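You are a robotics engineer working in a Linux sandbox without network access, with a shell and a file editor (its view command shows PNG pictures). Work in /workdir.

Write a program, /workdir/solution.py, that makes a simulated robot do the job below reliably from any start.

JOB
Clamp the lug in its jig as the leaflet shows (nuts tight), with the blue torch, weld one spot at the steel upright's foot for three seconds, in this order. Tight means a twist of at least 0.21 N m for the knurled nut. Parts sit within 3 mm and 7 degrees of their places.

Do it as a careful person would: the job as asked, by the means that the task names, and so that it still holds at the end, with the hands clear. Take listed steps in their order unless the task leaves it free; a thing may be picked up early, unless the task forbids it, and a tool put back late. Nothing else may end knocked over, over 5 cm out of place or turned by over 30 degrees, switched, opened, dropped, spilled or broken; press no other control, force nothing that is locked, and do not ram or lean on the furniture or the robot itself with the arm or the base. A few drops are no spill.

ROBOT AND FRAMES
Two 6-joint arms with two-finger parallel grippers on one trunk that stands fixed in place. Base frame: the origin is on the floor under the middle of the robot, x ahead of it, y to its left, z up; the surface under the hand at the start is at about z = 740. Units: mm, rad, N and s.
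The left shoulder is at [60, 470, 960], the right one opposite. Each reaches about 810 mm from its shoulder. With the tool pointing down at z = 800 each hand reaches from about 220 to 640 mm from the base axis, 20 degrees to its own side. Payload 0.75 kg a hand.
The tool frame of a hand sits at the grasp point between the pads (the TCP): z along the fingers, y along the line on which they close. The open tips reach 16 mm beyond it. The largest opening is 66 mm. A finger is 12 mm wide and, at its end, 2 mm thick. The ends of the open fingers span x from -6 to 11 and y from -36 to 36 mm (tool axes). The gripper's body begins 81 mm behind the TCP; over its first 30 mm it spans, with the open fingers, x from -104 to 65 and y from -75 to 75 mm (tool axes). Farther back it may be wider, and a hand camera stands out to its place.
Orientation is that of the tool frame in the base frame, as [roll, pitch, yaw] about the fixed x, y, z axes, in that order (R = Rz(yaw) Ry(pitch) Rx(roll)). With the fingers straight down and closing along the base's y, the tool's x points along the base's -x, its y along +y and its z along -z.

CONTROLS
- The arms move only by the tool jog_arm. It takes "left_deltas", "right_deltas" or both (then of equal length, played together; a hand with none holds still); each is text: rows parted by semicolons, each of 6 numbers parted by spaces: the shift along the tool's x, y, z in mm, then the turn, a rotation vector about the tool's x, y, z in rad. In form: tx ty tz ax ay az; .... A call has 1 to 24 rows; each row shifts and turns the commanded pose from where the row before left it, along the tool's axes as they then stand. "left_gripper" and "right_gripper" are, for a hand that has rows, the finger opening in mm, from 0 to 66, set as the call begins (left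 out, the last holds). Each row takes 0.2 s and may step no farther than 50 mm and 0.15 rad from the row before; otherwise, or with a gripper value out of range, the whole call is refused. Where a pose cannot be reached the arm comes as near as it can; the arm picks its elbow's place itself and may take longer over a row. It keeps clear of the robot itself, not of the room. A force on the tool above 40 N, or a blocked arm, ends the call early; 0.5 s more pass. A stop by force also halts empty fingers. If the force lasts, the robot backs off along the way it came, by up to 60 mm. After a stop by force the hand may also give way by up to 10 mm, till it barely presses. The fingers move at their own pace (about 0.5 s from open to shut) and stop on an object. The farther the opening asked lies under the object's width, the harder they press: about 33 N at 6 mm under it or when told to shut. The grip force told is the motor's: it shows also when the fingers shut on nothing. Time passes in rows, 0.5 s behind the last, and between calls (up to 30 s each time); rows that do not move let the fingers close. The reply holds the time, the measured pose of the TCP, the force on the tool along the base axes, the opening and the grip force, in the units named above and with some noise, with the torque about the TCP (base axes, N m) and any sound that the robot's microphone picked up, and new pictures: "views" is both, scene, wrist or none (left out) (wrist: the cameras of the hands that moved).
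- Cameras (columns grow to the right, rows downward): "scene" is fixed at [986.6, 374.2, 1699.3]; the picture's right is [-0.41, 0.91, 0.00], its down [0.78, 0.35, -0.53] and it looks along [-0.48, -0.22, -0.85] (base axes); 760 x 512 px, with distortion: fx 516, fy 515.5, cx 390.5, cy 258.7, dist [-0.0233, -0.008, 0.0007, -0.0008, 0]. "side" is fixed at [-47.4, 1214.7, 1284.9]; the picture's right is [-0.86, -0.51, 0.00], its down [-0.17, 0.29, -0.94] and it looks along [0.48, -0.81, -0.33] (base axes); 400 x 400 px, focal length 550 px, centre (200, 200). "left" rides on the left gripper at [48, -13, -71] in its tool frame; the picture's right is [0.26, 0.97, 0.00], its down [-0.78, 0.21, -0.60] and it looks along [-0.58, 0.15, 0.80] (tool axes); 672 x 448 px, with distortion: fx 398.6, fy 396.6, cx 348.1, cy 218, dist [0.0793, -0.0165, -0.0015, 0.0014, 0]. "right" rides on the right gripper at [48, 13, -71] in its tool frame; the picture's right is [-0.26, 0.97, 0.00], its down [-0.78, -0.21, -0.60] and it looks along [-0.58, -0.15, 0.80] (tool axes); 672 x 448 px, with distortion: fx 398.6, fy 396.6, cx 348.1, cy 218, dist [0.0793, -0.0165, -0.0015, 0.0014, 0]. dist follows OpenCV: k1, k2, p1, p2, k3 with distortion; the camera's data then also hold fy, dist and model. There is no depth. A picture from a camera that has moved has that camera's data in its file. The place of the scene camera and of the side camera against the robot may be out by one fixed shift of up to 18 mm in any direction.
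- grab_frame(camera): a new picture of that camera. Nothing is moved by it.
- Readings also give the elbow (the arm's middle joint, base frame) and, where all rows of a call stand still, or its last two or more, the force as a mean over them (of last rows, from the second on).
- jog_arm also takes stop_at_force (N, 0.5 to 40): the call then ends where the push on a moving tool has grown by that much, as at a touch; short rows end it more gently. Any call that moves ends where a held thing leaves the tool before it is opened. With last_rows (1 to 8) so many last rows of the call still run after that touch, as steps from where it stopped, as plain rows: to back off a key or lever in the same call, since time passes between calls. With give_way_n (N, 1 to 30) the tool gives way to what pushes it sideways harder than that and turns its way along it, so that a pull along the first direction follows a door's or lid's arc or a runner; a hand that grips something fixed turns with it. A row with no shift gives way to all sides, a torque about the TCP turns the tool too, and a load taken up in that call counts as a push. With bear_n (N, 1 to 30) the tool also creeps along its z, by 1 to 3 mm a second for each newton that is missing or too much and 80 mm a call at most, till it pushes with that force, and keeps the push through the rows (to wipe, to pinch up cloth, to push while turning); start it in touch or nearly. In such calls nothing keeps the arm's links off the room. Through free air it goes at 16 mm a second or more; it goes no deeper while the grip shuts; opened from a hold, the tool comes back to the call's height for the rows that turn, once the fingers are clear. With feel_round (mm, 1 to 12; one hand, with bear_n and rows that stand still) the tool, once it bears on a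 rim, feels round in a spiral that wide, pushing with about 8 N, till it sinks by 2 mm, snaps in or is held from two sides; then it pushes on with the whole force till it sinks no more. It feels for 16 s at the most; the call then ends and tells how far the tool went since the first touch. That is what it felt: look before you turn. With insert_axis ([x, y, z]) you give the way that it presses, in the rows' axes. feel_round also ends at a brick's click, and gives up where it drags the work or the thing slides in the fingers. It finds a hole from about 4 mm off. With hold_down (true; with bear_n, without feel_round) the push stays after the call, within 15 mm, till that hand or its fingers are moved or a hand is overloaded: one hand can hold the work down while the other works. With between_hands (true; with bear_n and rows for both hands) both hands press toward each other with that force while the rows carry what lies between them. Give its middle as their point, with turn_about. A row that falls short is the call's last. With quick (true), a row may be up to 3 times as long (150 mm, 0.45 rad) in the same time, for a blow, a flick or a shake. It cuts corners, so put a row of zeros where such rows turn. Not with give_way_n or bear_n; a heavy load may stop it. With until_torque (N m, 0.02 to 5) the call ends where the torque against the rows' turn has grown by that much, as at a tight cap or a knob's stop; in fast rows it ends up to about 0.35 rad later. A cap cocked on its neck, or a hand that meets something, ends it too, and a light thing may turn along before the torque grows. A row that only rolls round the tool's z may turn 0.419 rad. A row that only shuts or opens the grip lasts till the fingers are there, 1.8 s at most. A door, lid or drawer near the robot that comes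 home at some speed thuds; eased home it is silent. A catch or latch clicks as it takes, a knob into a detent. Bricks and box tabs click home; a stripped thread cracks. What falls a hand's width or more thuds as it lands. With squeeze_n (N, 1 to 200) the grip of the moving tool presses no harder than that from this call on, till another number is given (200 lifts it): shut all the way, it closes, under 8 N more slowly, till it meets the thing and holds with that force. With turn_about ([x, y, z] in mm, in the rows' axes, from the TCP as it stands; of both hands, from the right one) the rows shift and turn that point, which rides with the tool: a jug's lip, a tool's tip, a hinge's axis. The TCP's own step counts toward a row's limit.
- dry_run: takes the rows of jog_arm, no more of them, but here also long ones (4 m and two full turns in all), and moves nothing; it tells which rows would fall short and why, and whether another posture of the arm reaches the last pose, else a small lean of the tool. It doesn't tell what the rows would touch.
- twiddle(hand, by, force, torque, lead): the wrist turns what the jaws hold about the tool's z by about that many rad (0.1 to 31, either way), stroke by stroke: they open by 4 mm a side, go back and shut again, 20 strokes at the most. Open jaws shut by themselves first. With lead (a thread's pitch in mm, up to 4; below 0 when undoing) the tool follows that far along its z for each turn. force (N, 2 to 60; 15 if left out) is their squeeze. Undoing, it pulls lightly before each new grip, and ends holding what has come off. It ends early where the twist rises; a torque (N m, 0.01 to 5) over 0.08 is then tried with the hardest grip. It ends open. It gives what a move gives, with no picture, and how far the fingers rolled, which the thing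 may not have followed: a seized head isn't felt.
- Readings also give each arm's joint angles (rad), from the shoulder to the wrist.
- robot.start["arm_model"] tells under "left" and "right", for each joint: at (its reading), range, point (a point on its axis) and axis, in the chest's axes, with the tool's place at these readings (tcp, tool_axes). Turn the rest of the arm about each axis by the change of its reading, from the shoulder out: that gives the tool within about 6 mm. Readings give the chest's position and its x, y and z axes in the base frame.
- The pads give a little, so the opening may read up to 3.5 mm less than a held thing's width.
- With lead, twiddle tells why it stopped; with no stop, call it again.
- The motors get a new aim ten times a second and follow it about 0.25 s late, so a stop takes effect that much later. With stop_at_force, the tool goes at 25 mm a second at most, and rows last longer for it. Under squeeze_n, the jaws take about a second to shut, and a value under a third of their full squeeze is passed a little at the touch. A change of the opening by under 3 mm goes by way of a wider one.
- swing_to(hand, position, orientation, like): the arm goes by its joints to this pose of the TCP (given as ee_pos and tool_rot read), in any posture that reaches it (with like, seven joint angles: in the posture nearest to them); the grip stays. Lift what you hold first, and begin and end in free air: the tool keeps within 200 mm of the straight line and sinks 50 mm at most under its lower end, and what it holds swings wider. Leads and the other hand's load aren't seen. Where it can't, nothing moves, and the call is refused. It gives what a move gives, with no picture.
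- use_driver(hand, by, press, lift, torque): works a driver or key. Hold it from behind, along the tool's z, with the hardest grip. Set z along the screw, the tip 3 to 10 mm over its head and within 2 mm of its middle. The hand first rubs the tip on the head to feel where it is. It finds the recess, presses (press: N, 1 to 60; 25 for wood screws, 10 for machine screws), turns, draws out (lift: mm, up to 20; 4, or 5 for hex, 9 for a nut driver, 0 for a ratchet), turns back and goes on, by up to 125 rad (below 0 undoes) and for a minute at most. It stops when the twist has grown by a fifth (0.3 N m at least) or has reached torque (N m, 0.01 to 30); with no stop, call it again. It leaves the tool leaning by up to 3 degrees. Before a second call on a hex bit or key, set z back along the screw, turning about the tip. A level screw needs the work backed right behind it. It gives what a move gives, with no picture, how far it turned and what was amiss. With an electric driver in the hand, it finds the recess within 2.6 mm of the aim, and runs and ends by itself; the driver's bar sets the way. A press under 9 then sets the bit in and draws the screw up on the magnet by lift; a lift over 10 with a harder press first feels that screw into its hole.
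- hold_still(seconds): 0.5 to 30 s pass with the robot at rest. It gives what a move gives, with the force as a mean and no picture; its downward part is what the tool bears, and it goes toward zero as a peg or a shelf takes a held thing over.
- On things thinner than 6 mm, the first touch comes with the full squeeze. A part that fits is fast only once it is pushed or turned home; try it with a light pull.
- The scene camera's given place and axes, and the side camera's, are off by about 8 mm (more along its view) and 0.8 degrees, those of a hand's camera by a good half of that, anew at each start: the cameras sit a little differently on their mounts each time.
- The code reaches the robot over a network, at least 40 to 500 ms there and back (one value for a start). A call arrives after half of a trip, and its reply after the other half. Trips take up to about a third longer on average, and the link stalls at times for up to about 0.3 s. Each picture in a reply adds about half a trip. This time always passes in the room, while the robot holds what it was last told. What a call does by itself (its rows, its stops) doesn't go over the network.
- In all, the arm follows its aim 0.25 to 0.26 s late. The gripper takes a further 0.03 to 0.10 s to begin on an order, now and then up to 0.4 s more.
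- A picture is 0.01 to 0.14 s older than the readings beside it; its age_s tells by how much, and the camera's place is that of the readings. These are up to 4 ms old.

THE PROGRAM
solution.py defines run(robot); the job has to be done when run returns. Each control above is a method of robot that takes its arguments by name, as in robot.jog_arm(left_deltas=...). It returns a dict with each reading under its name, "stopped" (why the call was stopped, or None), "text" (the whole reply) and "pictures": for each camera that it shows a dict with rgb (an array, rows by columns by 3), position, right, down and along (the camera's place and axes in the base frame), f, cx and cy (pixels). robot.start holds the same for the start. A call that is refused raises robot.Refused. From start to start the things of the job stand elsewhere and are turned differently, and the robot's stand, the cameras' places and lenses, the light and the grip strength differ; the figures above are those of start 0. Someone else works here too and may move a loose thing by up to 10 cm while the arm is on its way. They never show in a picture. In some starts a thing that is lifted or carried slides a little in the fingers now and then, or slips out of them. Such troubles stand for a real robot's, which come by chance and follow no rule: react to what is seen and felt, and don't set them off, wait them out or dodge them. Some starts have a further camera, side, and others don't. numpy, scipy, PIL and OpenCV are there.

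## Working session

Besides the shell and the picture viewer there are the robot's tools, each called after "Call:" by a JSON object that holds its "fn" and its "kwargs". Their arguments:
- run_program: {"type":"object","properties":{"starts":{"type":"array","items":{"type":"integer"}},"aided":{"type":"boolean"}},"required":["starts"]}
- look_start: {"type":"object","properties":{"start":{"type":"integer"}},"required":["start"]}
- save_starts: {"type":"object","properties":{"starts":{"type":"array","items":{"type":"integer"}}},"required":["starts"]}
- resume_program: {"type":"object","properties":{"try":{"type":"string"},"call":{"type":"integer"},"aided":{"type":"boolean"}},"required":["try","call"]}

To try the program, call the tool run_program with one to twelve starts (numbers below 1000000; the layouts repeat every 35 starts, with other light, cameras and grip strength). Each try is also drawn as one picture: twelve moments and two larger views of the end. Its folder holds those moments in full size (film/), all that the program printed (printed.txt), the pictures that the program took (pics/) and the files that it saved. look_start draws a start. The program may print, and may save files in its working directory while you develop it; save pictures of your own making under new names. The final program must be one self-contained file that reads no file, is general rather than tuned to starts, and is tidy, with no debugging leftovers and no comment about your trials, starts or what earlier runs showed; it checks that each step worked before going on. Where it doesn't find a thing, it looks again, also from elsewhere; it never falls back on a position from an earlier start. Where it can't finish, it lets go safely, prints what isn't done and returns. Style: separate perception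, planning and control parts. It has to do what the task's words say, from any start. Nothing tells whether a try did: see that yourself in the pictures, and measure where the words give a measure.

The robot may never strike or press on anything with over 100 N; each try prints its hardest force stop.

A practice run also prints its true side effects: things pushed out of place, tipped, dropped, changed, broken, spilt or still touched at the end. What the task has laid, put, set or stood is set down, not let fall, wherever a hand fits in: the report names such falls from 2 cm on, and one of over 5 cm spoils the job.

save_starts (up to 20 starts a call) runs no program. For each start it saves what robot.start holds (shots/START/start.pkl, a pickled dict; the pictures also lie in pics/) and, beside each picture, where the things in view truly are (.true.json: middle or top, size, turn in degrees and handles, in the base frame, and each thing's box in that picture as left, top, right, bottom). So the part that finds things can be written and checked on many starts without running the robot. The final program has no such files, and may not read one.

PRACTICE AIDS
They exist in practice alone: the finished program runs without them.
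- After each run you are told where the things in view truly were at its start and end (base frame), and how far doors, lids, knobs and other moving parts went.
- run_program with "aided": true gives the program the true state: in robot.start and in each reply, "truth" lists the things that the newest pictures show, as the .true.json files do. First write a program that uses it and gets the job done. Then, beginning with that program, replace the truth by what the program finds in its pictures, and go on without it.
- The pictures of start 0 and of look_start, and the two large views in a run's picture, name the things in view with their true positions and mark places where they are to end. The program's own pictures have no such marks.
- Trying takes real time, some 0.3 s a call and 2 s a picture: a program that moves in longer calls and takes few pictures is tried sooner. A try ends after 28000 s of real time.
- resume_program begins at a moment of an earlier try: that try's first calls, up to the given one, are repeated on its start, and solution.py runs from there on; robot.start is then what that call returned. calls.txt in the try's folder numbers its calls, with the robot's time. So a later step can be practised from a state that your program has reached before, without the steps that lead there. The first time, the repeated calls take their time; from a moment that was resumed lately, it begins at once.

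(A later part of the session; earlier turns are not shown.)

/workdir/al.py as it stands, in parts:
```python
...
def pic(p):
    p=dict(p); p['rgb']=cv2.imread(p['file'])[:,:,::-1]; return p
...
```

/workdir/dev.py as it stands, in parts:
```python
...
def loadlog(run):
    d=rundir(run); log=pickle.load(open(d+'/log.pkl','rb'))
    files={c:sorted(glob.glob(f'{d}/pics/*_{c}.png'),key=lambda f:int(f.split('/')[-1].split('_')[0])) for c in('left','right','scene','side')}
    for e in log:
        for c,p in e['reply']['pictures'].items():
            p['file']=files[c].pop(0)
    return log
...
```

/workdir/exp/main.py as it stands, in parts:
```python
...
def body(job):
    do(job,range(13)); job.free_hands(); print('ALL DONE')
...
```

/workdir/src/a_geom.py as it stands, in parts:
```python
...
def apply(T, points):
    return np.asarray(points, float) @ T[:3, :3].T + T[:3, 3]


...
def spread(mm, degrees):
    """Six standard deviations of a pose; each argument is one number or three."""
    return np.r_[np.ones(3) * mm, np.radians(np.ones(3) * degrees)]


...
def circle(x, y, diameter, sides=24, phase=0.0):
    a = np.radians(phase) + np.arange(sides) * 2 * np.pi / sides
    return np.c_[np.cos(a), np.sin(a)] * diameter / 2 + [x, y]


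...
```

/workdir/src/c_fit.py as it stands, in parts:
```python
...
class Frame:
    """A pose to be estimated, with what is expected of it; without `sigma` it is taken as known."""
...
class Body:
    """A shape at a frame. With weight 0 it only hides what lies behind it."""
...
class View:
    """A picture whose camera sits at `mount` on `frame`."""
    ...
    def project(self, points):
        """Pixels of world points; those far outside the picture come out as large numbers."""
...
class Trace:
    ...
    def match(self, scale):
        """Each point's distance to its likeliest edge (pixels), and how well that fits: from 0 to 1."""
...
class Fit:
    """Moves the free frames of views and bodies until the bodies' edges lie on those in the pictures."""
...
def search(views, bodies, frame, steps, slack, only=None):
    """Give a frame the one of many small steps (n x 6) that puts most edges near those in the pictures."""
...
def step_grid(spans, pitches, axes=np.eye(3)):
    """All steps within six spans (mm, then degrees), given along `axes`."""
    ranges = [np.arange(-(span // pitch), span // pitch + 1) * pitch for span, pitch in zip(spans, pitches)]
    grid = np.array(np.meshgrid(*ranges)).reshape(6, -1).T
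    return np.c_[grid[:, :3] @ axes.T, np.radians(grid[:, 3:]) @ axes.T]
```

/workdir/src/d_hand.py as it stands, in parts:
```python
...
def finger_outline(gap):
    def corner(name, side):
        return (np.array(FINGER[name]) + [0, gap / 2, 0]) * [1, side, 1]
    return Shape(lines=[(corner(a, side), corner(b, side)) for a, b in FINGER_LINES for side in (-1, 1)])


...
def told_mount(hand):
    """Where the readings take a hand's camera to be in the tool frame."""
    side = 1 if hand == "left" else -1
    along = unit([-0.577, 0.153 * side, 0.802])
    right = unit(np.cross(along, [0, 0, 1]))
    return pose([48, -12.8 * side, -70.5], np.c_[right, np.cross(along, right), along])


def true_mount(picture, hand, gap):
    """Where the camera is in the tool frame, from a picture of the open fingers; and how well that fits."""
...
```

```bash
cd /workdir; W=190 ./pr 034:1105 0 112 | grep -v checkpoint; ls runs/034_start1105 | head -50
```

```text
5 find_jig 0.82 304
7 watch right moved [2.77 1.63 3.11 -0.37 -0.75 -0.14] [0.85 380, 0.85 380] F [1.6 1.3 1.9]
9 watch right moved [-4.24 -0.03 -1.77 0.05 0.2 0.65] [0.87 263, 0.87 263] F [1.7 2.4 2.9]
11 watch right moved [0.58 -0.83 1.43 -0.16 0.11 0.14] [0.80 394, 0.80 394] F [2.2 1.8 2.3]
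13 watch right moved [0.39 -0.71 0.41 -0.16 0.38 0.24] [0.79 405, 0.79 405] F [2.5 0.3 2.6]
15 watch right moved [0.73 0.15 0.21 -0.06 0.2 0.13] [0.79 407, 0.79 407] F [1.2 1.3 2.8]
15 terms [0.11 0.01 -0.19 -0.42 -0.67 0.14 -0.13 -0.06] [-1.6 -2.08 0.2 0.21 0.21 0.18 -0.6] [55.55 14.56 -78.77]
17 choose torch [20.16 -280.08 77.17 0.03 0.05 89.96] [0.70 484] [6.5 -0.9 1.4 -1.9 -1.8 -3.5 -2.9 -2.1 -3.3 -4.1] TRUE [20. -281. 56.] -90.0 0
17 choose nut [-107.53 -375.27 -0.32 0.01 -0.01 -38.1] [0.80 50] [2.8 2.8 2.8 2.8 2.8 2.8] TRUE [-109. -376. 9.] -19.0 0
17 choose nut [37.54 -300.7 0.01 -0. -0. 105.83] [1.00 2] [-0. -0. -0. 0.9 0.9 -0. -0. -0. -0. -0.] TRUE [-109. -376. 9.] -19.0 0
19 choose nut [-72.68 -475.63 -1.14 0. -0.02 50.18] [0.83 58] [3.3 3.3 3.3 3.3 3.3 3.3] TRUE [-75. -473. 9.] -157.0 0
22 watch left moved [1.55 -8.79 -11.35 -1.04 0.23 0.39] [0.91 238, 0.91 238] F [-2.4 6. -0.6]
24 watch left moved [-0.79 -2.43 3.54 -1.66 -1. -0.63] [0.89 363, 0.89 363] F [1.1 0.4 2.5]
26 watch left moved [1.91 2.43 -1.55 -0.35 0.07 0.01] [0.86 374, 0.86 374] F [1.8 0.5 1.8]
28 watch left moved [0.71 0.64 -1.09 -0.33 0.02 -0.04] [0.87 366, 0.87 366] F [0.8 0.3 2.2]
30 watch left moved [1.71 2.32 -1.35 -0.5 0.19 -0.12] [0.86 367, 0.86 367] F [0.8 0.8 2.]
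30 terms [0.17 1.04 -0.26 -1.24 -0.91 0.77 0.08 -0.01] [3.03 -4.19 -0.5 0.45 -0.12 -0.11 0.84] [43.48 -4.87 -72.29]
32 choose board [39.72 388.95 2.24 0.39 0.48 -60.78] [0.81 817] [11.6 -0.4 -0.6 -2.1 -1.3 -5.3] TRUE [38. 391. 10.] -61.0 0
32 choose clamp [99.03 128.98 -0.2 0.04 -0.01 -70.8] [0.97 56] [4. 4. 4.3 2.8 2.8 0.7 0.7 3.5 -0.4 2.] TRUE [98. 134. 6.] -71.0 0
32 choose clamp [99.03 128.97 -0.22 0.03 -0.01 -70.79] [0.97 56] [4. 4.3 2.8 0.7 1.9 3.5 -0.7 1.7 2. 1.8] TRUE [98. 134. 6.] -71.0 0
34 choose clamp [96.09 130.91 1.69 -0.04 0.02 -70.98] [0.94 116] [5.8 1.3 3. 0.8 0.4 2.8 2.8 2.2 -0.7 2.8] TRUE [98. 134. 6.] -71.0 0
34 choose clamp [-153.85 149.55 -0.45 0.1 0.04 126.93] [0.92 28] [2.8 2.8 2.2 2.2 0.2 0.2 2. -1.3 -0. -1.3] TRUE [-148. 152. 6.] -53.0 0
36 choose clamp [-153.66 149.98 -0.47 -0.05 0.1 -53.37] [0.91 29] [2.7 2.7 2. 2.1 0.3 2.8 2.1 -0. -1.5 -1.2] TRUE [-148. 152. 6.] -53.0 0
44 choose clamp [-146.93 149.48 3.46 -0.01 0.04 -53.52] [0.95 101] [5.6 3.2 3.5 -0.3 -1.3 -1.9 -1. -0.8 -1.5 -0.4] TRUE [-148. 152. 6.] -53.0 0
44 MOVE plate left final 2.4 pinch 0 head -61 lean 34 camz 0.6 -> head 0 lean 35 camz 0.6
46 locate plate [-8.89 360.25 24.82 -0.21 0.04 -60.78] moved [-5.04 -4.11 2.65 -0.71 -0.08 -0.] 0.93 302 0.89 694 TRUE [-5. 367. 24.] -61.0 0
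48 locate plate [-8.82 360.32 25.08 -0.59 0.31 -60.75] moved [0.07 0.07 0.26 -0.18 0.41 0.03] 0.89 372 0.84 706 TRUE [-5. 367. 24.] -61.0 0
53 gripped 0.0 [0.07 -0.24 0.26 -0.25 -0.17 0.21]
53 TROUBLE the fingers missed the plate
61 choose board [35.5 385.59 3.78 -0.44 0.62 -60.8] [0.87 503] [10.5 2.9 -2.6 -2.5 -5.7 -3.5 -3.7 -4.5 -2.2 -4.7] TRUE [38. 391. 10.] -61.0 0
69 choose plate [-8.51 364.66 24.91 -0.12 0.52 -60.82] [0.90 271, 0.93 405, 0.52 376] [6.9 12.2 -5. -0.8 -2.4 -4.5 -6.1 -1.9 -5.1 -2.9 -4.2] TRUE [-5. 367. 24.] -61.0 0
69 MOVE plate left final 2.5 pinch 0 head -61 lean 28 camz 0.5 -> head 0 lean 28 camz 0.5
73 locate plate [-8.46 359.81 24.72 -0.26 0.51 -60.85] moved [0.05 -4.85 -0.19 -0.12 0.06 -0.03] 0.93 256 0.93 256 TRUE [-5. 367. 24.] -61.0 0
73 choose plate [-8.47 359.8 24.71 -0.38 0.52 -60.85] [0.93 256] [8.5 1.] TRUE [-5. 367. 24.] -61.0 0
75 locate plate [-8.59 359.43 24.73 -0.67 0.64 -60.83] moved [-0.12 -0.37 0.02 -0.18 0.24 0.02] 0.89 373 0.89 373 TRUE [-5. 367. 24.] -61.0 0
75 choose plate [-8.6 359.43 24.73 -0.8 0.71 -60.83] [0.89 373] [9.6 1.] TRUE [-5. 367. 24.] -61.0 0
83 gripped 0.0 [-0.53 -0.42 -0.61 -0.1 0.14 -0.19]
83 TROUBLE the fingers missed the plate
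97 choose plate [-8.42 364.85 24.71 -0.07 0.54 -60.82] [0.90 274, 0.93 413, 0.54 377] [3.8 12.5 -0. 1.5 -1.5 -0.1 -3.5 -5.2 -5.5 -1.4 -5.1] TRUE [-5. 367. 24.] -61.0 0
97 MOVE plate left final 2.7 pinch 0 head -61 lean 45 camz 0.7 -> head 0 lean 45 camz 0.7
101 locate plate [-9.17 361.58 25.05 -0.26 0.29 -60.65] moved [-0.76 -3.27 0.34 -0.28 -0.12 0.17] 0.89 318 0.89 318 TRUE [-5. 367. 24.] -61.0 0
101 choose plate [-9.16 361.54 25.03 -0.38 0.19 -60.64] [0.89 318] [8.7 1.] TRUE [-5. 367. 24.] -61.0 0
103 locate plate [-9.06 361.91 25.03 -0.56 0.07 -60.63] moved [0.1 0.38 -0. -0.21 -0.01 0.02] 0.91 390 0.91 390 TRUE [-5. 367. 24.] -61.0 0
103 choose plate [-9.06 361.91 25.03 -0.63 0.05 -60.63] [0.91 390] [10.1 1.] TRUE [-5. 367. 24.] -61.0 0
109 gripped 0.0 [-0.48 -0.21 -0.19 -0.03 -0.17 -0.23]
109 TROUBLE the fingers missed the plate
calls.txt
film
film.png
log.pkl
pics
printed.txt
solution.py
state_0044_survey.pkl
state_0053_trouble.pkl
state_0069_recovered.pkl
state_0083_trouble.pkl
state_0097_recovered.pkl
state_0109_trouble.pkl
state_0131_recovered.pkl
state_0146_trouble.pkl
state_0160_recovered.pkl
state_0172_trouble.pkl
state_0193_taken.pkl
state_0196_trouble.pkl
state_0630_trouble.pkl
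state_1063_trouble.pkl
state_1489_trouble.pkl
state_1925_trouble.pkl
state_2269_recovered.pkl
state_2269_trouble.pkl
state_2275_recovered.pkl
state_2275_trouble.pkl
state_2277_recovered.pkl
state_2277_trouble.pkl
state_2279_recovered.pkl
state_2279_trouble.pkl
state_2281_recovered.pkl
state_2281_trouble.pkl
state_2298_taken.pkl
state_2301_trouble.pkl
state_2477_recovered.pkl
state_2490_taken.pkl
state_2494_trouble.pkl
state_2518_recovered.pkl
state_2522_trouble.pkl
state_2546_recovered.pkl
state_2548_trouble.pkl
state_2572_recovered.pkl
state_2574_trouble.pkl
state_2619_recovered.pkl
state_2619_trouble.pkl
state_2625_recovered.pkl
state_2625_trouble.pkl
state_2627_recovered.pkl
state_2627_trouble.pkl
```

```bash
cd /workdir; cat al.py | head -60; ls runs/034_start1105/pics | head -40; ls runs/034_start1105/ | grep '^v00[0-4]'; cat src/d_hand.py; grep -h terms runs/03[0-4]_*/printed.txt | sed 's/  */ /g' | awk -F'[' '{print $4 $3}' | paste - - | head -50
```

```text
from dev import *
from viz import *
from tile import tile
import time
for _f in sorted(glob.glob('/workdir/src/[a-z]_*.py'))+['/workdir/dbg/rec.py']: exec(compile(open(_f).read(),_f,'exec'))
def pic(p):
    p=dict(p); p['rgb']=cv2.imread(p['file'])[:,:,::-1]; return p
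def start(s): return pickle.load(open(f'/workdir/shots/{s}/start.pkl','rb'))
def things(s):
    out={}
    for f in sorted(glob.glob(f'/workdir/shots/{s}/pics/*.true.json')):
        for t in json.load(open(f))['things']: out[t['name'],tuple(t['centre'])]=t
    return list(out.values())
_s=start(0); CAL={h:Calibration(Chain(_s['arm_model'][h],_s['chest position'])) for h in('left','right')}
def state(run,n): 
    return _U(open(glob.glob(rundir(run)+f'/state_{n:04d}_*')[0],'rb')).load()
exec('def adjust'+open('/workdir/ba.py').read().split('def adjust')[1])

class FakeArm:
    def __init__(s,h,origin):
        s.hand=h; s.chain=CAL[h].chain; s.calibration=Calibration(s.chain); s.calibration.origin=np.array(origin,float); s.mount=told_mount(h); s.wanted=np.zeros(6); s.q=s.wanted=rest_posture(s); s.held=None; s.gap=66
def fake(n):
    th=things(n); to=[t for t in th if t['name']=='blue torch'][0]; J=np.array([to['centre'][0]-20,round(to['centre'][1],-1)+280,740]); b=Bench()
    for t in th:
        k={'slotted plate':BOARD,'strap clamp':CLAMP,'knurled nut':NUT,'blue torch':TORCH}.get(t['name'])
        if k:
            T=shift(*(np.array(t['centre'])-J)[:2])@rz(t['yaw'])@{BOARD:shift(0,50),TORCH:rz(180)@shift(-45)}.get(k,np.eye(4)); f=Frame(T); b.things+=[Thing(m,f,l) for m,l in SETS[k]]
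    b.surveyed=True
    return b,Planner(b,[FakeArm(h,J) for h in('left','right')]),J
def view_at(run,n,job=None,log=None):
    log=log or loadlog(run)
    if job is None:
        fs=sorted(glob.glob(rundir(run)+'/state_*')); f=[f for f in fs if int(f.split('state_')[1][:4])>=n]; job=_U(open((f or fs[-1:])[0],'rb')).load()
    e=[e for e in log if e['n']==n and e['reply']['pictures']][0]; (h,p),=e['reply']['pictures'].items(); p=pic(p); arm=job.arms[h=='right']
    arm.q=arm.chain.joints(camera_pose(p)@inv(told_mount(h))); v=View(p,Frame(arm.tool),arm.mount)
    gap=[x['reply'][h+'_finger_gap'] for x in log if x['n']<=n and h+'_finger_gap' in x['reply']][-1]
    mask_hand(v,arm.tool,gap,FINGER_HULLS); return v
000_left.json
000_left.png
000_right.json
000_right.png
000_scene.json
000_scene.png
000_side.json
000_side.png
006_right.json
006_right.png
009_right.json
009_right.png
012_right.json
012_right.png
015_right.json
015_right.png
017_right.json
017_right.png
020_right.json
020_right.png
022_right.json
022_right.png
025_right.json
025_right.png
029_left.json
029_left.png
032_left.json
032_left.png
034_left.json
034_left.png
037_left.json
037_left.png
039_left.json
039_left.png
042_left.json
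042_left.png
045_left.json
045_left.png
047_left.json
047_left.png
v0005a_find_jig.png
v0007a_watch.png
v0009a_watch.png
v0011a_watch.png
v0013a_watch.png
v0015a_watch.png
v0017a_nut.png
v0017a_torch.png
v0019a_nut.png
v0022a_watch.png
v0024a_watch.png
v0026a_watch.png
v0028a_watch.png
v0030a_watch.png
v0032a_board.png
v0032a_clamp.png
v0034a_clamp.png
v0036a_clamp.png
v0044a_clamp.png
v0046a_plate.png
v0048a_plate.png

# ======================================================================================
# Perception: the hands in the pictures
# ======================================================================================

PAD = np.array([3.0, 0.0, 14.0])  # where the fingertips pinch, in the tool frame
# Corners of the finger on the tool's +y side, with the gripper shut (tool frame).
FINGER = dict(tip=(8.0, 0.1, 16.8), tip_back=(-1.7, -0.1, 16.3), tip_out=(7.8, 1.8, 17.0), root=(18.3, 6.4, -37.7),
              root_out=(18.1, 23.6, -33.3), root_back=(-22.1, 5.5, -40.7), window=(1.8, 1.9, -0.8),
              window_front=(10.0, 6.4, -43.5), window_back=(-12.3, 5.7, -40.7))
FINGER_LINES = [("tip", "tip_back"), ("tip_back", "root_back"), ("tip", "tip_out"), ("tip_out", "root_out"),
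                ("tip", "root"), ("window", "window_front"), ("window", "window_back")]
FINGER_HULLS = [ConvexHull(points).equations for points in (
    [*FINGER.values(), (-1.7, 1.8, 16.3), (-30, 7.5, -63), (-30, 30, -63), (10, 8, -63), (10, 30, -63)],
    [(x, y, z) for x, z in circle(15.5, -49.0, 19.6, 12) for y in (7.3, 28.0)] + [(18, 6.4, -37), (18, 25, -37)])]
HAND_PROFILE = [(40, -66), (58, -66), (65, -81), (55, -100), (45, -120), (35, -140), (35, -170), (35, -200), (-35, -200),
                (-55, -179), (-75, -158), (-95, -137), (-114, -116), (-105, -96), (-85, -92), (-65, -88), (-45, -84)]
HAND_BODY = np.array([(x, y, z) for y in (0, 22) for x, z in HAND_PROFILE] + [(22, 52, -81), (-35, 52, -81)], float)
HAND_HULLS = FINGER_HULLS + [ConvexHull(HAND_BODY - [0, 15, 0]).equations]


def finger_outline(gap):
    def corner(name, side):
        return (np.array(FINGER[name]) + [0, gap / 2, 0]) * [1, side, 1]
    return Shape(lines=[(corner(a, side), corner(b, side)) for a, b in FINGER_LINES for side in (-1, 1)])


def hand_blocks(eye, rays, tool, gap, hulls):
    """How many times its length each ray goes from the eye before it meets a hand."""
    rays = (rays @ tool[:3, :3]).astype(np.float32)
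    depths = np.full(len(rays), View.FAR, np.float32)
    for planes, side in itertools.product(hulls, (-1, 1)):
        origin = apply(inv(tool), eye) * [1, side, 1] - [0, gap / 2, 0]
        enters, leaves = np.zeros(len(rays), np.float32), np.full(len(rays), View.FAR, np.float32)
        for plane in planes:
            rate = rays @ np.float32(plane[:3] * [1, side, 1]) + 1e-9
            depth = -np.float32(plane[:3] @ origin + plane[3]) / rate
            np.maximum(enters, depth, out=enters, where=rate < 0)
            np.minimum(leaves, depth, out=leaves, where=rate > 0)
        np.minimum(depths, enters, out=depths, where=enters < leaves)
    return depths


def mask_hand(view, tool, gap, hulls):
    """Note in a view where a hand blocks the sight."""
    rows, columns = view.sight.shape
    u, v = np.meshgrid(np.arange(0.5, columns, 2), np.arange(0.5, rows, 2))
    depths = hand_blocks(view.camera[:3, 3], view.rays(np.c_[u.ravel(), v.ravel()]), tool, gap, hulls)
    depths = cv2.resize(depths.reshape(u.shape), (columns, rows), interpolation=cv2.INTER_NEAREST)
    view.sight = np.minimum(view.sight, cv2.erode(depths, np.ones((7, 7), np.uint8)))


def camera_pose(picture):
    u, _, v = np.linalg.svd(np.array([picture["right"], picture["down"], picture["along"]], float).T)
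    return pose(picture["position"], u @ v)


def told_mount(hand):
    """Where the readings take a hand's camera to be in the tool frame."""
    side = 1 if hand == "left" else -1
    along = unit([-0.577, 0.153 * side, 0.802])
    right = unit(np.cross(along, [0, 0, 1]))
    return pose([48, -12.8 * side, -70.5], np.c_[right, np.cross(along, right), along])


def true_mount(picture, hand, gap):
    """Where the camera is in the tool frame, from a picture of the open fingers; and how well that fits."""
    mount = Frame(told_mount(hand), spread([9, 9, 15], 0.4))
    view, fingers = View(picture, mount), Body(finger_outline(gap), Frame(np.eye(4)))
    search([view], [fingers], mount, step_grid([8, 8, 12, 0, 0, 0], [0.7, 0.7, 1.5, 1, 1, 1]), 3)
    support = Fit([view], [fingers], (12, 8, 6, 4, 3, 3)).support()[0]
    return mount.local, support

 53.11 14.38 -74.79]-6.78 -8.96 0.03 0.01 0.17 -0.01 -0.07] 	 46.91 -12.57 -69.89] 1.49 -7.02 -0.01 0.24 -0.09 -0.29 -0.26] 
 50.17 15.49 -78.66]-8.64 -4.21 0.03 0.53 0.05 0.12 -0.21] 	 52.21 -9.07 -69. ] 4.57 -4.04 0.01 0.64 -0.32 -0.59 -0.27] 
 48.11 12.37 -64.33]19.11 6.27 -0.03 0.86 -0.36 0.12 -0.04] 	 48.41 -13.56 -73.82]-2.18 2.07 -0.01 -0.64 -0.21 -0.28 -0.3 ] 
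 49.71 9.51 -71.31]-3.81 -2.36 0.01 0. -0.01 -0.01 0.03] 	 46.53 -14.87 -67.87]-1.18 0.35 -0.01 0.14 -0.2 0.04 -0.08] 
 39.94 11.9 -67.9 ]-4.22 -0.95 -0. -0.33 0.03 -0.12 -0.04] 	 43.5 -15.16 -64.11]-1.41 0.13 -0.15 -0.57 -0.38 0. -0.16] 
 50.8 16.05 -72.82]-1.76 -1.09 0.02 -0.15 0.04 0.05 0.01] 	 46.87 -8.61 -62.38]-3.6 -0.51 0.15 0.15 0.19 0.13 -0.05] 
 47.07 16.97 -71.74]-4.61 -3.88 -0.05 0.05 0.09 -0.06 0.14] 	 45.14 -6.2 -62.83] 0.02 -3.53 0.08 0.45 -0.04 -0.16 -0.2 ] 
 47.21 8.71 -62.42] 7.06 2.7 0.1 -0.05 -0.19 0.1 -0.31] 	 46.66 -11.99 -70.63]-7.48 7.29 0.2 0.68 -0.41 0.03 -0.32] 
 47.52 15.15 -73.66]-4.55 -4.63 0.06 0.27 0.37 0.11 -0.15] 	 43.44 -11.57 -66. ]-5.64 1.37 -0.01 0.57 0.16 0.07 0.01] 
 50.55 12.41 -66.1 ]-3.09 -0.01 0.08 0.08 -0.03 -0.03 -0.12] 	 54.42 -17.52 -78.81]-2.22 2.44 0.08 0.23 0.36 -0.54 -0.75] 
 46.62 11.13 -69.18]-5.35 -2.09 0.09 0.05 0.05 -0.15 -0.13] 	 49.5 -16.82 -72.62] 7.36 -1.01 0.01 -0.29 -0.15 -0.21 -0.25] 
 48.73 12.15 -71.11]-3.58 -1.1 0.05 0.07 -0.06 -0.15 -0.08] 	 50.74 -13.38 -69.46]-1.28 0.03 0.03 0.51 -0.65 -0.19 -0.28] 
 52.87 14.84 -73.35] 0.51 -0.17 0.03 0.15 0.03 -0.01 -0.01] 	 39.24 -14.14 -68.56] 3.87 -5.9 0.39 -0.11 -0.13 0.01 -0.21] 
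 48.79 11.9 -72.5 ]-3.79 -5.69 0.15 0.13 -0.15 0.06 -0.18] 	 46.83 -13.29 -72.25] 1.73 -1.3 0.07 0.41 -0.33 -0.28 -0.21] 
 48.69 8.67 -71.42]-6.78 -0.33 0.04 0.27 0.19 -0.1 0. ] 	 43.18 -11.8 -66.3 ]-3.67 -0.25 -0.08 0.44 -0.23 0.01 -0.07] 
 45.13 12.76 -62.85] 7.76 4.32 -0.05 0.86 -0.27 0.07 -0.16] 	 51.65 -12.25 -68.9 ] 9.84 -5.07 -0.08 0.54 -0.35 -0.76 -0.05] 
 53.5 13.18 -76.25]-3.87 -3.28 0.03 0.35 0.44 0.18 -0.1 ] 	 42.11 -13.87 -71.07] 0.88 -2.58 0.12 0.26 -0.03 -0.1 -0.22] 
 47.5 11.64 -67.69]-2.77 -0.48 -0.03 -0.25 0. -0.12 0.01] 	 44.27 -8.79 -68.57]-8.57 6.23 -0.04 0.27 -0.18 -0.02 -0.12] 
 48.46 13.09 -66.41] 7.03 3.04 0.03 -0.1 0.02 0.01 0.04] 	 46.52 -11.21 -73.52]-2.16 -3.2 0.16 -0.06 -0.26 -0.17 -0.45] 
 46.91 19.04 -74.87]-5.66 -5.7 -0.04 0.04 0.12 -0.04 0.09] 	 42.08 -9.4 -63.38]-0.51 -3.35 0.05 0.66 -0.15 -0.06 -0.19] 
 44.99 13.56 -69.5 ]-8.39 -5.24 -0.02 0.11 -0.19 0.06 -0.22] 	 49.37 -15.78 -76.11] 3.3 -5.17 0.17 0.39 -0.33 0.01 -0.07] 
 49.44 15.05 -67.95] -5.99 -12.59 0.11 -0.01 0.14 0.17 -0.24] 	 53.3 -13.5 -68.92]-7.89 -1.74 0.04 0.4 -0.04 -0.08 -0.08] 
 47.34 9.13 -73.5 ]-2.72 -1.75 0.02 0.03 0.16 0.14 -0.1 ] 	 55.41 -11.5 -78.89]-0.88 -0.07 -0.11 -0.22 -0.2 -0.22 -0.25] 
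 43.14 11.47 -66.42]-5.36 -2.09 -0.06 0.07 -0.13 -0.19 -0.01] 	 47.72 -12.75 -67.64] 6.98 -0.01 -0.04 -0.42 -0.18 0.01 -0.06] 
 53.03 11.24 -62.12]-1.89 -0.85 0.02 -0.17 0.07 -0.01 0.08] 	 47.02 -10.08 -69.87]-4.8 2.53 0.1 0.34 -0.68 0.06 -0.34] 
 46.58 12.57 -66.96] 6.54 2.3 -0. -0.12 -0.09 -0.05 -0.17] 	 53.99 -14.25 -69.47]-7.58 6.34 0.13 0.59 -0.41 -0.09 -0.32] 
 47.58 15.31 -66.56] 0.5 -2.83 -0.05 -0.01 -0.24 0.03 -0.11] 	 53.32 -16.26 -76.26] 4.59 5.16 -0.03 -0.44 -0.2 -0.15 -0.22] 
 46.68 9.26 -67.01] 5.27 2.47 -0.04 0.84 0.04 0.12 -0.07] 	 46.1 -22.47 -75.01] 7.74 -3.11 -0.08 0.52 -0.33 -0.77 -0.03] 
 51.91 12.98 -75. ]-8.6 -3.86 -0.01 0.4 -0.15 0.17 -0.29] 	 47.33 -9.49 -71.43] 3.73 -3.83 -0. 1. -0.31 -0.54 -0.2 ] 
 49.03 15.94 -75.83] 0.13 0.46 -0.01 0.3 -0.1 0. -0.04] 	 61.16 -15.7 -73.18]-10.91 -2.71 0.07 0.57 -0.08 -0.04 -0.14] 
 43.73 8.34 -64.69]-4.76 -2.54 -0.09 -0.21 -0.1 0.01 0. ] 	 46.24 -12.8 -72.71]-1.57 -1.11 0.11 0.45 -0.44 -0.08 -0.28] 
 50.6 17.98 -71.74] 6.09 1.96 -0.05 -0.11 0.02 -0.08 0.08] 	 43.22 -16.03 -71.41]-0.8 -1.65 0.05 -0.61 0.05 -0.03 -0.03] 
 55.55 14.56 -78.77]-1.6 -2.08 0.2 0.21 0.21 0.18 -0.6 ] 	 43.48 -4.87 -72.29] 3.03 -4.19 -0.5 0.45 -0.12 -0.11 0.84] 
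 51.68 13.07 -69.5 ] 2.07 -0.64 0.03 0.2 0.03 -0.01 0.04] 	 48.13 -16.17 -73.48]-5.26 4.7 0.18 0.15 -0.58 -0.21 -0.5 ] 
```

```bash
cd /workdir; cat > tmp/x.py <<'EOF'
from al import *
log=loadlog('034:1105'); r=log[0]['reply']
p=pic(r['pictures']['left']); gap=r['left_finger_gap']
print(gap,true_mount(p,'left',gap))
mount = Frame(told_mount('left'), spread([9, 9, 15], 0.4))
view, fingers = View(p, mount), Body(finger_outline(gap), Frame(np.eye(4)))
search([view], [fingers], mount, step_grid([8, 8, 12, 0, 0, 0], [0.7, 0.7, 1.5, 1, 1, 1]), 3)
print(mount.local[:3,3])
fit= Fit([view], [fingers], (12, 8, 6, 4, 3, 3))
im = (255 * (view.rgb[:, :, ::-1] / 255.) ** 0.6).astype(np.uint8).copy()
im=cv2.resize(im,None,fx=2,fy=2)
for t in fit.traces:
    for q, f in zip(view.project(apply(t.body.frame.world, t.local)), t.match(1.0)[1]):
        cv2.circle(im,(int(2*q[0]+.5),int(2*q[1]+.5)),1,(0,255,0) if f>.5 else (255,0,255),-1)
cv2.imwrite('tmp/a.png',im)
for e in log[1:110]:
    if 'left' in e['reply']['pictures']:
        gap=[x['reply']['left_finger_gap'] for x in log if x['n']<=e['n'] and 'left_finger_gap' in x['reply']][-1]
        m,s=true_mount(pic(e['reply']['pictures']['left']),'left',gap); print(e['n'],gap,m[:3,3],round(s,2))
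EOF
python3 - < tmp/x.py; cat src/c_fit.py
```

```text
66.1 (array([[  0.24,  -0.78,  -0.58,  43.48],
       [  0.97,   0.19,   0.14,  -4.87],
       [  0.  ,  -0.6 ,   0.8 , -72.29],
       [  0.  ,   0.  ,   0.  ,   1.  ]]), np.float64(0.46478269855973364))
[ 42.5   -5.55 -70.23]
22 66.1 [ 41.28 -14.61 -67.13] 0.45
24 66.1 [ 41.76 -12.3  -66.07] 0.42
26 66.1 [ 41.26 -14.52 -66.65] 0.43
28 66.1 [ 41.27 -14.5  -66.63] 0.43
30 66.1 [ 41.97 -12.14 -67.07] 0.4
32 66.1 [ 43.42  -4.83 -72.35] 0.46
34 66.1 [ 41.22 -14.45 -67.33] 0.42
36 66.1 [ 41.19 -14.43 -67.39] 0.42
38 66.1 [ 39.36  -9.78 -59.97] 0.86
40 66.1 [ 39.27  -9.93 -60.05] 0.78
42 66.1 [ 43.42  -4.82 -72.51] 0.4
44 66.1 [ 39.3   -9.83 -60.06] 0.79
46 66.1 [ 41.29 -14.42 -67.27] 0.47
48 66.1 [ 41.26 -14.45 -67.3 ] 0.46
61 65.9 [ 43.35  -4.75 -72.24] 0.45
64 65.9 [ 41.2  -14.48 -66.72] 0.43
66 65.9 [ 41.2  -14.5  -66.36] 0.47
69 65.9 [ 41.24 -14.44 -66.46] 0.44
73 65.9 [ 41.05 -14.66 -66.18] 0.45
75 65.9 [ 41.2  -14.48 -66.8 ] 0.46
92 65.9 [ 41.17 -14.6  -66.64] 0.44
94 65.9 [ 41.22 -14.45 -66.38] 0.47
97 65.9 [ 41.22 -14.46 -66.41] 0.45
101 65.9 [ 41.17 -14.39 -67.11] 0.46
103 65.9 [ 41.16 -14.48 -67.05] 0.45

# ======================================================================================
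# Perception: fitting the shapes' edges to pictures
# ======================================================================================

class Frame:
    """A pose to be estimated, with what is expected of it; without `sigma` it is taken as known."""

    def __init__(self, local, sigma=None, parent=None):
        self.local, self.expected, self.sigma, self.parent = local.copy(), local.copy(), sigma, parent
        self.covariance = np.zeros((6, 6))

    @property
    def world(self):
        return self.parent.world @ self.local if self.parent else self.local

    def free_chain(self):
        return [self] * (self.sigma is not None) + (self.parent.free_chain() if self.parent else [])


class Body:
    """A shape at a frame. With weight 0 it only hides what lies behind it."""

    def __init__(self, shape, frame, weight=1.0):
        self.shape, self.frame, self.weight = shape, frame, weight

    def hides(self, eye, points):
        back, hidden = inv(self.frame.world), np.zeros(len(points), bool)
        for prism in self.shape.prisms if len(points) else ():
            hidden |= prism.hides(apply(back, eye), apply(back, points))
        return hidden


class View:
    """A picture whose camera sits at `mount` on `frame`."""

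    ANGLES = 12
    FAR = 1e4

    def __init__(self, picture, frame, mount=np.eye(4)):
        self.rgb = np.ascontiguousarray(picture["rgb"], dtype=np.uint8)
        self.frame, self.mount = frame, mount
        self.focal = np.array([picture["f"], picture.get("fy", picture["f"])], float)
        self.centre = np.array([picture["cx"], picture["cy"]], float) - 0.5
        self.dist = np.array(picture.get("dist", np.zeros(5)), float)
        self.sight = np.zeros(self.rgb.shape[:2], np.float32)
        self.sight[3:-3, 3:-3] = self.FAR
        self.tones = cv2.GaussianBlur(np.sqrt(self.rgb.astype(np.float32) + 25.0) * 22.0, (0, 0), 0.7)
        self._edge_maps = {}

    @property
    def camera(self):
        return self.frame.world @ self.mount

    def project(self, points):
        """Pixels of world points; those far outside the picture come out as large numbers."""
        local = apply(inv(self.camera), points)
        x, y = (local[:, :2] / np.maximum(local[:, 2:], 1.0)).T
        k1, k2, p1, p2, k3 = self.dist
        r2 = np.minimum(x * x + y * y, 1.5)
        radial = 1 + r2 * (k1 + r2 * (k2 + r2 * k3))
        near = r2 < 1.5
        u = x * radial + near * (2 * p1 * x * y + p2 * (r2 + 2 * x * x))
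        v = y * radial + near * (2 * p2 * x * y + p1 * (r2 + 2 * y * y))
        return np.c_[u, v] * self.focal + self.centre

    def rays(self, pixels):
        K = np.array([[self.focal[0], 0, self.centre[0]], [0, self.focal[1], self.centre[1]], [0, 0, 1]])
        flat = cv2.undistortPoints(np.asarray(pixels, float).reshape(-1, 1, 2), K, self.dist)[:, 0]
        return np.c_[flat, np.ones(len(flat))] @ self.camera[:3, :3].T

    def at_height(self, pixels, z):
        rays, eye = self.rays(pixels), self.camera[:3, 3]
        return eye + rays * ((z - eye[2]) / np.minimum(rays[:, 2:], -1e-3))

    def depths(self, points):
        return (points - self.camera[:3, 3]) @ self.camera[:3, 2]

    def shows(self, pixels, depths=FAR - 1):
        """Whether the sight through these pixels is free as far as these depths."""
        rows, columns = self.sight.shape
        cells = np.round(pixels).clip(0, [columns - 1, rows - 1]).astype(int)
        return (self.sight[cells[..., 1], cells[..., 0]] > depths) & (depths > 10)

    def flow(self, points, frame):
        """How the pixels of world points move with each of a frame's six steps: n x 2 x 6."""
        camera, world = self.camera, frame.world
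        local = apply(inv(camera), points)
        lens = np.zeros((len(points), 2, 3))
        lens[:, 0, 0] = lens[:, 1, 1] = 1
        lens[:, :, 2] = -local[:, :2] / local[:, 2:]
        lens *= self.focal[:, None] / local[:, 2, None, None]
        axes = world[:3, :3].T
        motion = np.concatenate([np.broadcast_to(axes, (len(points), 3, 3)),
                                 np.cross(axes, (points - world[:3, 3])[:, None])], 1)
        return lens @ (motion @ camera[:3, :3]).transpose(0, 2, 1)

    def tinted(self, tint):
        """Which pixels have a tint, with the picture's commonest one taken as grey."""
        logs = np.log(cv2.GaussianBlur(self.rgb.astype(np.float32), (0, 0), 1.2) + 8)
        tints = logs[..., :2] - logs[..., 1:]
        plain = np.abs(tints - 0.05).max(-1) < 0.15
        tints -= np.median(tints[plain], 0) if plain.any() else 0
        along, across = tints @ unit(tint), tints @ unit([-tint[1], tint[0]])
        return (along > 0.55 * np.linalg.norm(tint)) & (np.abs(across) < 0.03 + 0.17 * along)

    def edge_maps(self, slack):
        """For each direction, how clear an edge lies within about `slack` pixels: from 0 to 1."""
        if slack not in self._edge_maps:
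            smooth = cv2.GaussianBlur(self.tones, (0, 0), 0.9)
            gx, gy = (cv2.Sobel(smooth, cv2.CV_32F, k, 1 - k, scale=0.125) for k in (1, 0))
            xx, xy, yy = (gx * gx).mean(2), (gx * gy).mean(2), (gy * gy).mean(2)
            strength = (xx + yy) / (xx + yy + 9.0)
            direction = 0.5 * np.arctan2(2 * xy, xx - yy)
            disc = cv2.getStructuringElement(cv2.MORPH_ELLIPSE, (slack // 2 * 2 + 1,) * 2)
            maps = np.array([cv2.GaussianBlur(cv2.dilate(strength * np.cos(direction - np.float32(a)) ** 12, disc),
                                              (0, 0), 0.5 * slack)
                             for a in np.arange(self.ANGLES) * np.pi / self.ANGLES])
            self._edge_maps[slack] = maps - 0.5 * maps.mean(0)
        return self._edge_maps[slack]


class Trace:
    """Points along the edges of a body that a view should show."""

    def __init__(self, view, body, bodies, spacing=4.0):
        self.view, self.body = view, body
        world, edges = body.frame.world, body.shape.edges
        eye = apply(inv(world), view.camera[:3, 3])
        sight = unit(eye - 0.5 * (edges[:, 0:3] + edges[:, 3:6]))
        one, two = (sight * edges[:, 6:9]).sum(1) > 0, (sight * edges[:, 9:12]).sum(1) > 0
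        index = np.flatnonzero(np.where(edges[:, 12] > 0, one != two, one | two))
        start, way = edges[index, 0:3], edges[index, 3:6] - edges[index, 0:3]
        distance = np.linalg.norm(start + 0.5 * way - eye, axis=1)
        counts = np.ceil(np.linalg.norm(way, axis=1) * view.focal[0] / distance / spacing).clip(1, 200).astype(int)
        which = np.repeat(np.arange(len(index)), counts)
        share = (np.arange(len(which)) - (np.cumsum(counts) - counts)[which] + 0.5) / counts[which]
        local = start[which] + way[which] * share[:, None]
        points = apply(world, local)
        pixels = view.project(points)
        tangents = (view.project(apply(world, local + 0.1 * (way / counts[:, None])[which])) - pixels) * 10
        lengths = np.linalg.norm(tangents, axis=1)
        depths = view.depths(points)
        keep = view.shows(pixels, depths) & (lengths > 0.2)
        for other in bodies:
            keep[keep] = ~other.hides(view.camera[:3, 3], points[keep])
        self.edge, self.share = index[which][keep], share[keep]  #DBG
        self.local, self.ways = local[keep], way[which][keep]
        self.pixels, self.tangents = pixels[keep], unit(tangents[keep])
        self.normals, self.depths = self.tangents[:, ::-1] * [1, -1], depths[keep]
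        self.weights = (np.minimum(lengths / spacing, 1.5) * edges[index, 13][which])[keep] * body.weight

    def flows(self):
        """For each free frame that matters here, how the points' pixels move with it."""
        points = apply(self.body.frame.world, self.local)
        carried, carrying = self.body.frame.free_chain(), self.view.frame.free_chain()
        return {frame: sign * self.view.flow(points, frame)
                for sign, chain, other in ((1, carried, carrying), (-1, carrying, carried))
                for frame in chain if frame not in other}

    def find_edges(self, reach):
        """Look across the expected edge for those in the picture, up to `reach` pixels to each side."""
        across = np.arange(-reach - 2, reach + 3.0)
        self.offsets = self.strengths = np.zeros((0, len(across) - 4))
        if not len(self.pixels):
            return
        lines = self.pixels[:, None] + across[:, None] * self.normals[:, None]
        profile = sum(cv2.remap(self.view.tones, (lines + k * self.tangents[:, None]).astype(np.float32), None,
                                cv2.INTER_CUBIC, borderMode=cv2.BORDER_REPLICATE) for k in (-1.6, 0, 1.6)) / 3
        slope = np.sqrt(((profile[:, 2:] - profile[:, :-2]) ** 2).mean(2)) / 2
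        left, middle, right = slope[:, :-2], slope[:, 1:-1], slope[:, 2:]
        peak = (middle >= left) & (middle > right)
        peak &= self.view.shows(lines[:, 2:-2], self.depths[:, None])
        fine = 0.5 * (right - left) / np.maximum(2 * middle - left - right, 1e-6)
        self.offsets = across[2:-2] + fine.clip(-0.5, 0.5)
        self.strengths = peak * middle ** 3 / (middle ** 3 + 12.0) * (middle / (middle.max(1)[:, None] + 1e-6)) ** 0.3

    def match(self, scale):
        """Each point's distance to its likeliest edge (pixels), and how well that fits: from 0 to 1."""
        now = self.view.project(apply(self.body.frame.world, self.local))
        misses = self.offsets - ((now - self.pixels) * self.normals).sum(1)[:, None]
        fits = self.strengths / (1 + (misses / (2 * scale)) ** 2) ** 2
        best = (np.arange(len(fits)), fits.argmax(1))
        return misses[best], fits[best]


class Fit:
    """Moves the free frames of views and bodies until the bodies' edges lie on those in the pictures."""

    def __init__(self, views, bodies, reaches=(8, 4, 3)):
        frames = list(dict.fromkeys(f for thing in [*views, *bodies] for f in thing.frame.free_chain()))
        self.views, self.bodies = views, bodies
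        for reach in reaches:
            self.traces = [Trace(v, b, bodies) for v in views for b in bodies if b.weight > 0]
            for trace in self.traces:
                trace.find_edges(reach)
            if frames:
                slopes = [self._slopes(trace, frames) for trace in self.traces]
                for scale in np.geomspace(0.35 * reach, max(0.15 * reach, 0.6), 5):
                    self._step(frames, slopes, scale)

    @staticmethod
    def _slopes(trace, frames):
        flows = trace.flows()
        return np.hstack([np.einsum("ni,nij->nj", trace.normals, flows[f]) if f in flows
                          else np.zeros((len(trace.local), 6)) for f in frames])

    def _step(self, frames, slopes, scale):
        firmness = np.concatenate([f.sigma ** -2.0 for f in frames])
        A = np.diag(firmness)
        b = firmness * np.concatenate([to_step(inv(f.local) @ f.expected) for f in frames])
        for trace, J in zip(self.traces, slopes):
            misses, fits = trace.match(scale)
            weights = trace.weights * fits / (2.5 * scale) ** 2
            A += J.T @ (J * weights[:, None])
            b += J.T @ (weights * misses)
        covariance = np.linalg.inv(A)
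        for k, (frame, step) in enumerate(zip(frames, (covariance @ b).reshape(-1, 6))):
            frame.local = frame.local @ from_step(step)
            frame.covariance = covariance[6 * k:6 * k + 6, 6 * k:6 * k + 6]

    def support(self, body=None, view=None):
        """The share of the expected edges that the pictures show, and how many points tell so."""
        found = total = 0.0
        for trace in self.traces:
            if body in (None, trace.body) and view in (None, trace.view):
                found += trace.weights @ trace.match(1.0)[1]
                total += trace.weights.sum()
        return found / max(total, 1e-6), total


def search(views, bodies, frame, steps, slack, only=None):
    """Give a frame the one of many small steps (n x 6) that puts most edges near those in the pictures."""
    scores, total = np.zeros(len(steps)), 1e-6
    for view, body in itertools.product(views, only or bodies):
        trace = Trace(view, body, bodies, spacing=7.0)
        flow = trace.flows().get(frame)
        if flow is None or body.weight == 0 or not len(flow):
            continue
        maps = np.where(view.sight > np.median(trace.depths), view.edge_maps(slack), np.float32(0.1))
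        layer = np.round(np.arctan2(*trace.normals.T[::-1]) / np.pi * view.ANGLES).astype(int) % view.ANGLES
        for k in range(0, len(steps), 1000):
            moved = np.round(trace.pixels[:, :, None] + flow @ steps[k:k + 1000].T).astype(int)
            u, v = moved[:, 0].clip(0, maps.shape[2] - 1), moved[:, 1].clip(0, maps.shape[1] - 1)
            scores[k:k + 1000] += trace.weights @ maps[layer[:, None], v, u]
        total += trace.weights.sum()
    off = (steps - to_step(inv(frame.local) @ frame.expected)) / frame.sigma
    scores = scores / total - 0.002 * (off ** 2).sum(1)
    frame.local = frame.local @ from_step(steps[scores.argmax()])
    return scores.max()


SIGHTS = np.array([apply(rz(137.508 * k), (np.sqrt(1 - z * z), 0, z)) for k, z in enumerate(np.linspace(-1, 1, 160))])


@functools.cache
def outline(shape, sight):
    """What a shape shows toward one of the SIGHTS: the starts and the ends of 48 bits of edge, and the edges' length."""
    facing = Rotation.align_vectors([-SIGHTS[sight]], [[0, 0, 1]])[0].as_matrix()
    camera = pose(shape.middle + SIGHTS[sight] * 6 * shape.radius, facing)
    body = Body(shape, Frame(np.eye(4)))
    trace = Trace(View(dict(rgb=np.zeros((140, 140, 3)), f=360, cx=70, cy=70), Frame(camera)), body, [body])
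    chosen = np.searchsorted(np.cumsum(trace.weights), (np.arange(48) + 0.5) * trace.weights.sum() / 48)
    return np.vstack([trace.local[chosen], (trace.local + unit(trace.ways))[chosen]]), trace.weights.sum()


def rate(view, shape, places, slack):
    """For each of many poses, how well a shape's edges lie within `slack` mm of those in the picture."""
    middles = apply_each(places, shape.middle[None])[:, 0]
    eyes = np.einsum("nji,nj->ni", places[:, :3, :3], view.camera[:3, 3] - middles)
    sights, which = np.unique((eyes @ SIGHTS.T).argmax(1), return_inverse=True)
    points, lengths = map(np.array, zip(*[outline(shape, sight) for sight in sights]))
    pixels = view.project(apply_each(places, points[which]).reshape(-1, 3))
    start, end = pixels.reshape(len(places), 2, -1, 2).transpose(1, 3, 0, 2)
    layer = np.round((np.arctan2(*(end - start)[::-1]) / np.pi + 0.5) * view.ANGLES).astype(int) % view.ANGLES
    u, v = (np.round(p).clip(0, size - 1).astype(int) for p, size in zip(start, view.sight.shape[::-1]))
    maps = view.edge_maps(2 * int(np.clip(slack * view.focal[0] / np.median(view.depths(middles)) / 2, 1, 8)))
    return ((maps[layer, v, u] - 0.15) * (view.sight[v, u] == View.FAR)).mean(1) * lengths[which] ** 0.3


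def hunt(views, shape, guesses, level=True):
    """Sift many guessed poses of a shape and jiggle the good ones. Gives the best few that differ."""
    def score(places, slack):
        return sum(np.concatenate([rate(view, shape, part, slack) for part in np.array_split(places, 1 + len(places) // 5000)])
                   for view in views)
    reach = 2.5 + 0.05 * shape.radius
    scores = score(guesses, 2 * reach)
    for count in (200, 80, 40, 25, 16):
        guesses = guesses[np.argsort(-scores)[:4000]]
        middles = apply_each(guesses, shape.middle[None])[:, 0]
        cells = np.round(np.c_[middles / shape.radius, 1.3 * guesses[:, :3, :3].reshape(-1, 9)]).astype(int)
        kept = np.repeat(np.sort(np.unique(cells, axis=0, return_index=True)[1])[:count], 30)
        steps = CHANCE.normal(0, 0.5 * reach, (len(kept), 6)) / np.repeat([1, shape.radius], 3)
        steps[:, 2:5] *= not level
        steps[::30] = 0
        guesses = pose(middles[kept]) @ from_step(steps) @ pose(-middles[kept]) @ guesses[kept]
        scores = score(guesses, 1.5 * reach).reshape(-1, 30)
        guesses, scores = guesses[30 * np.arange(len(scores)) + scores.argmax(1)], scores.max(1)
        reach *= 0.7
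    return guesses[np.argsort(-scores)[:10]]


def step_grid(spans, pitches, axes=np.eye(3)):
    """All steps within six spans (mm, then degrees), given along `axes`."""
    ranges = [np.arange(-(span // pitch), span // pitch + 1) * pitch for span, pitch in zip(spans, pitches)]
    grid = np.array(np.meshgrid(*ranges)).reshape(6, -1).T
    return np.c_[grid[:, :3] @ axes.T, np.radians(grid[:, 3:]) @ axes.T]
```

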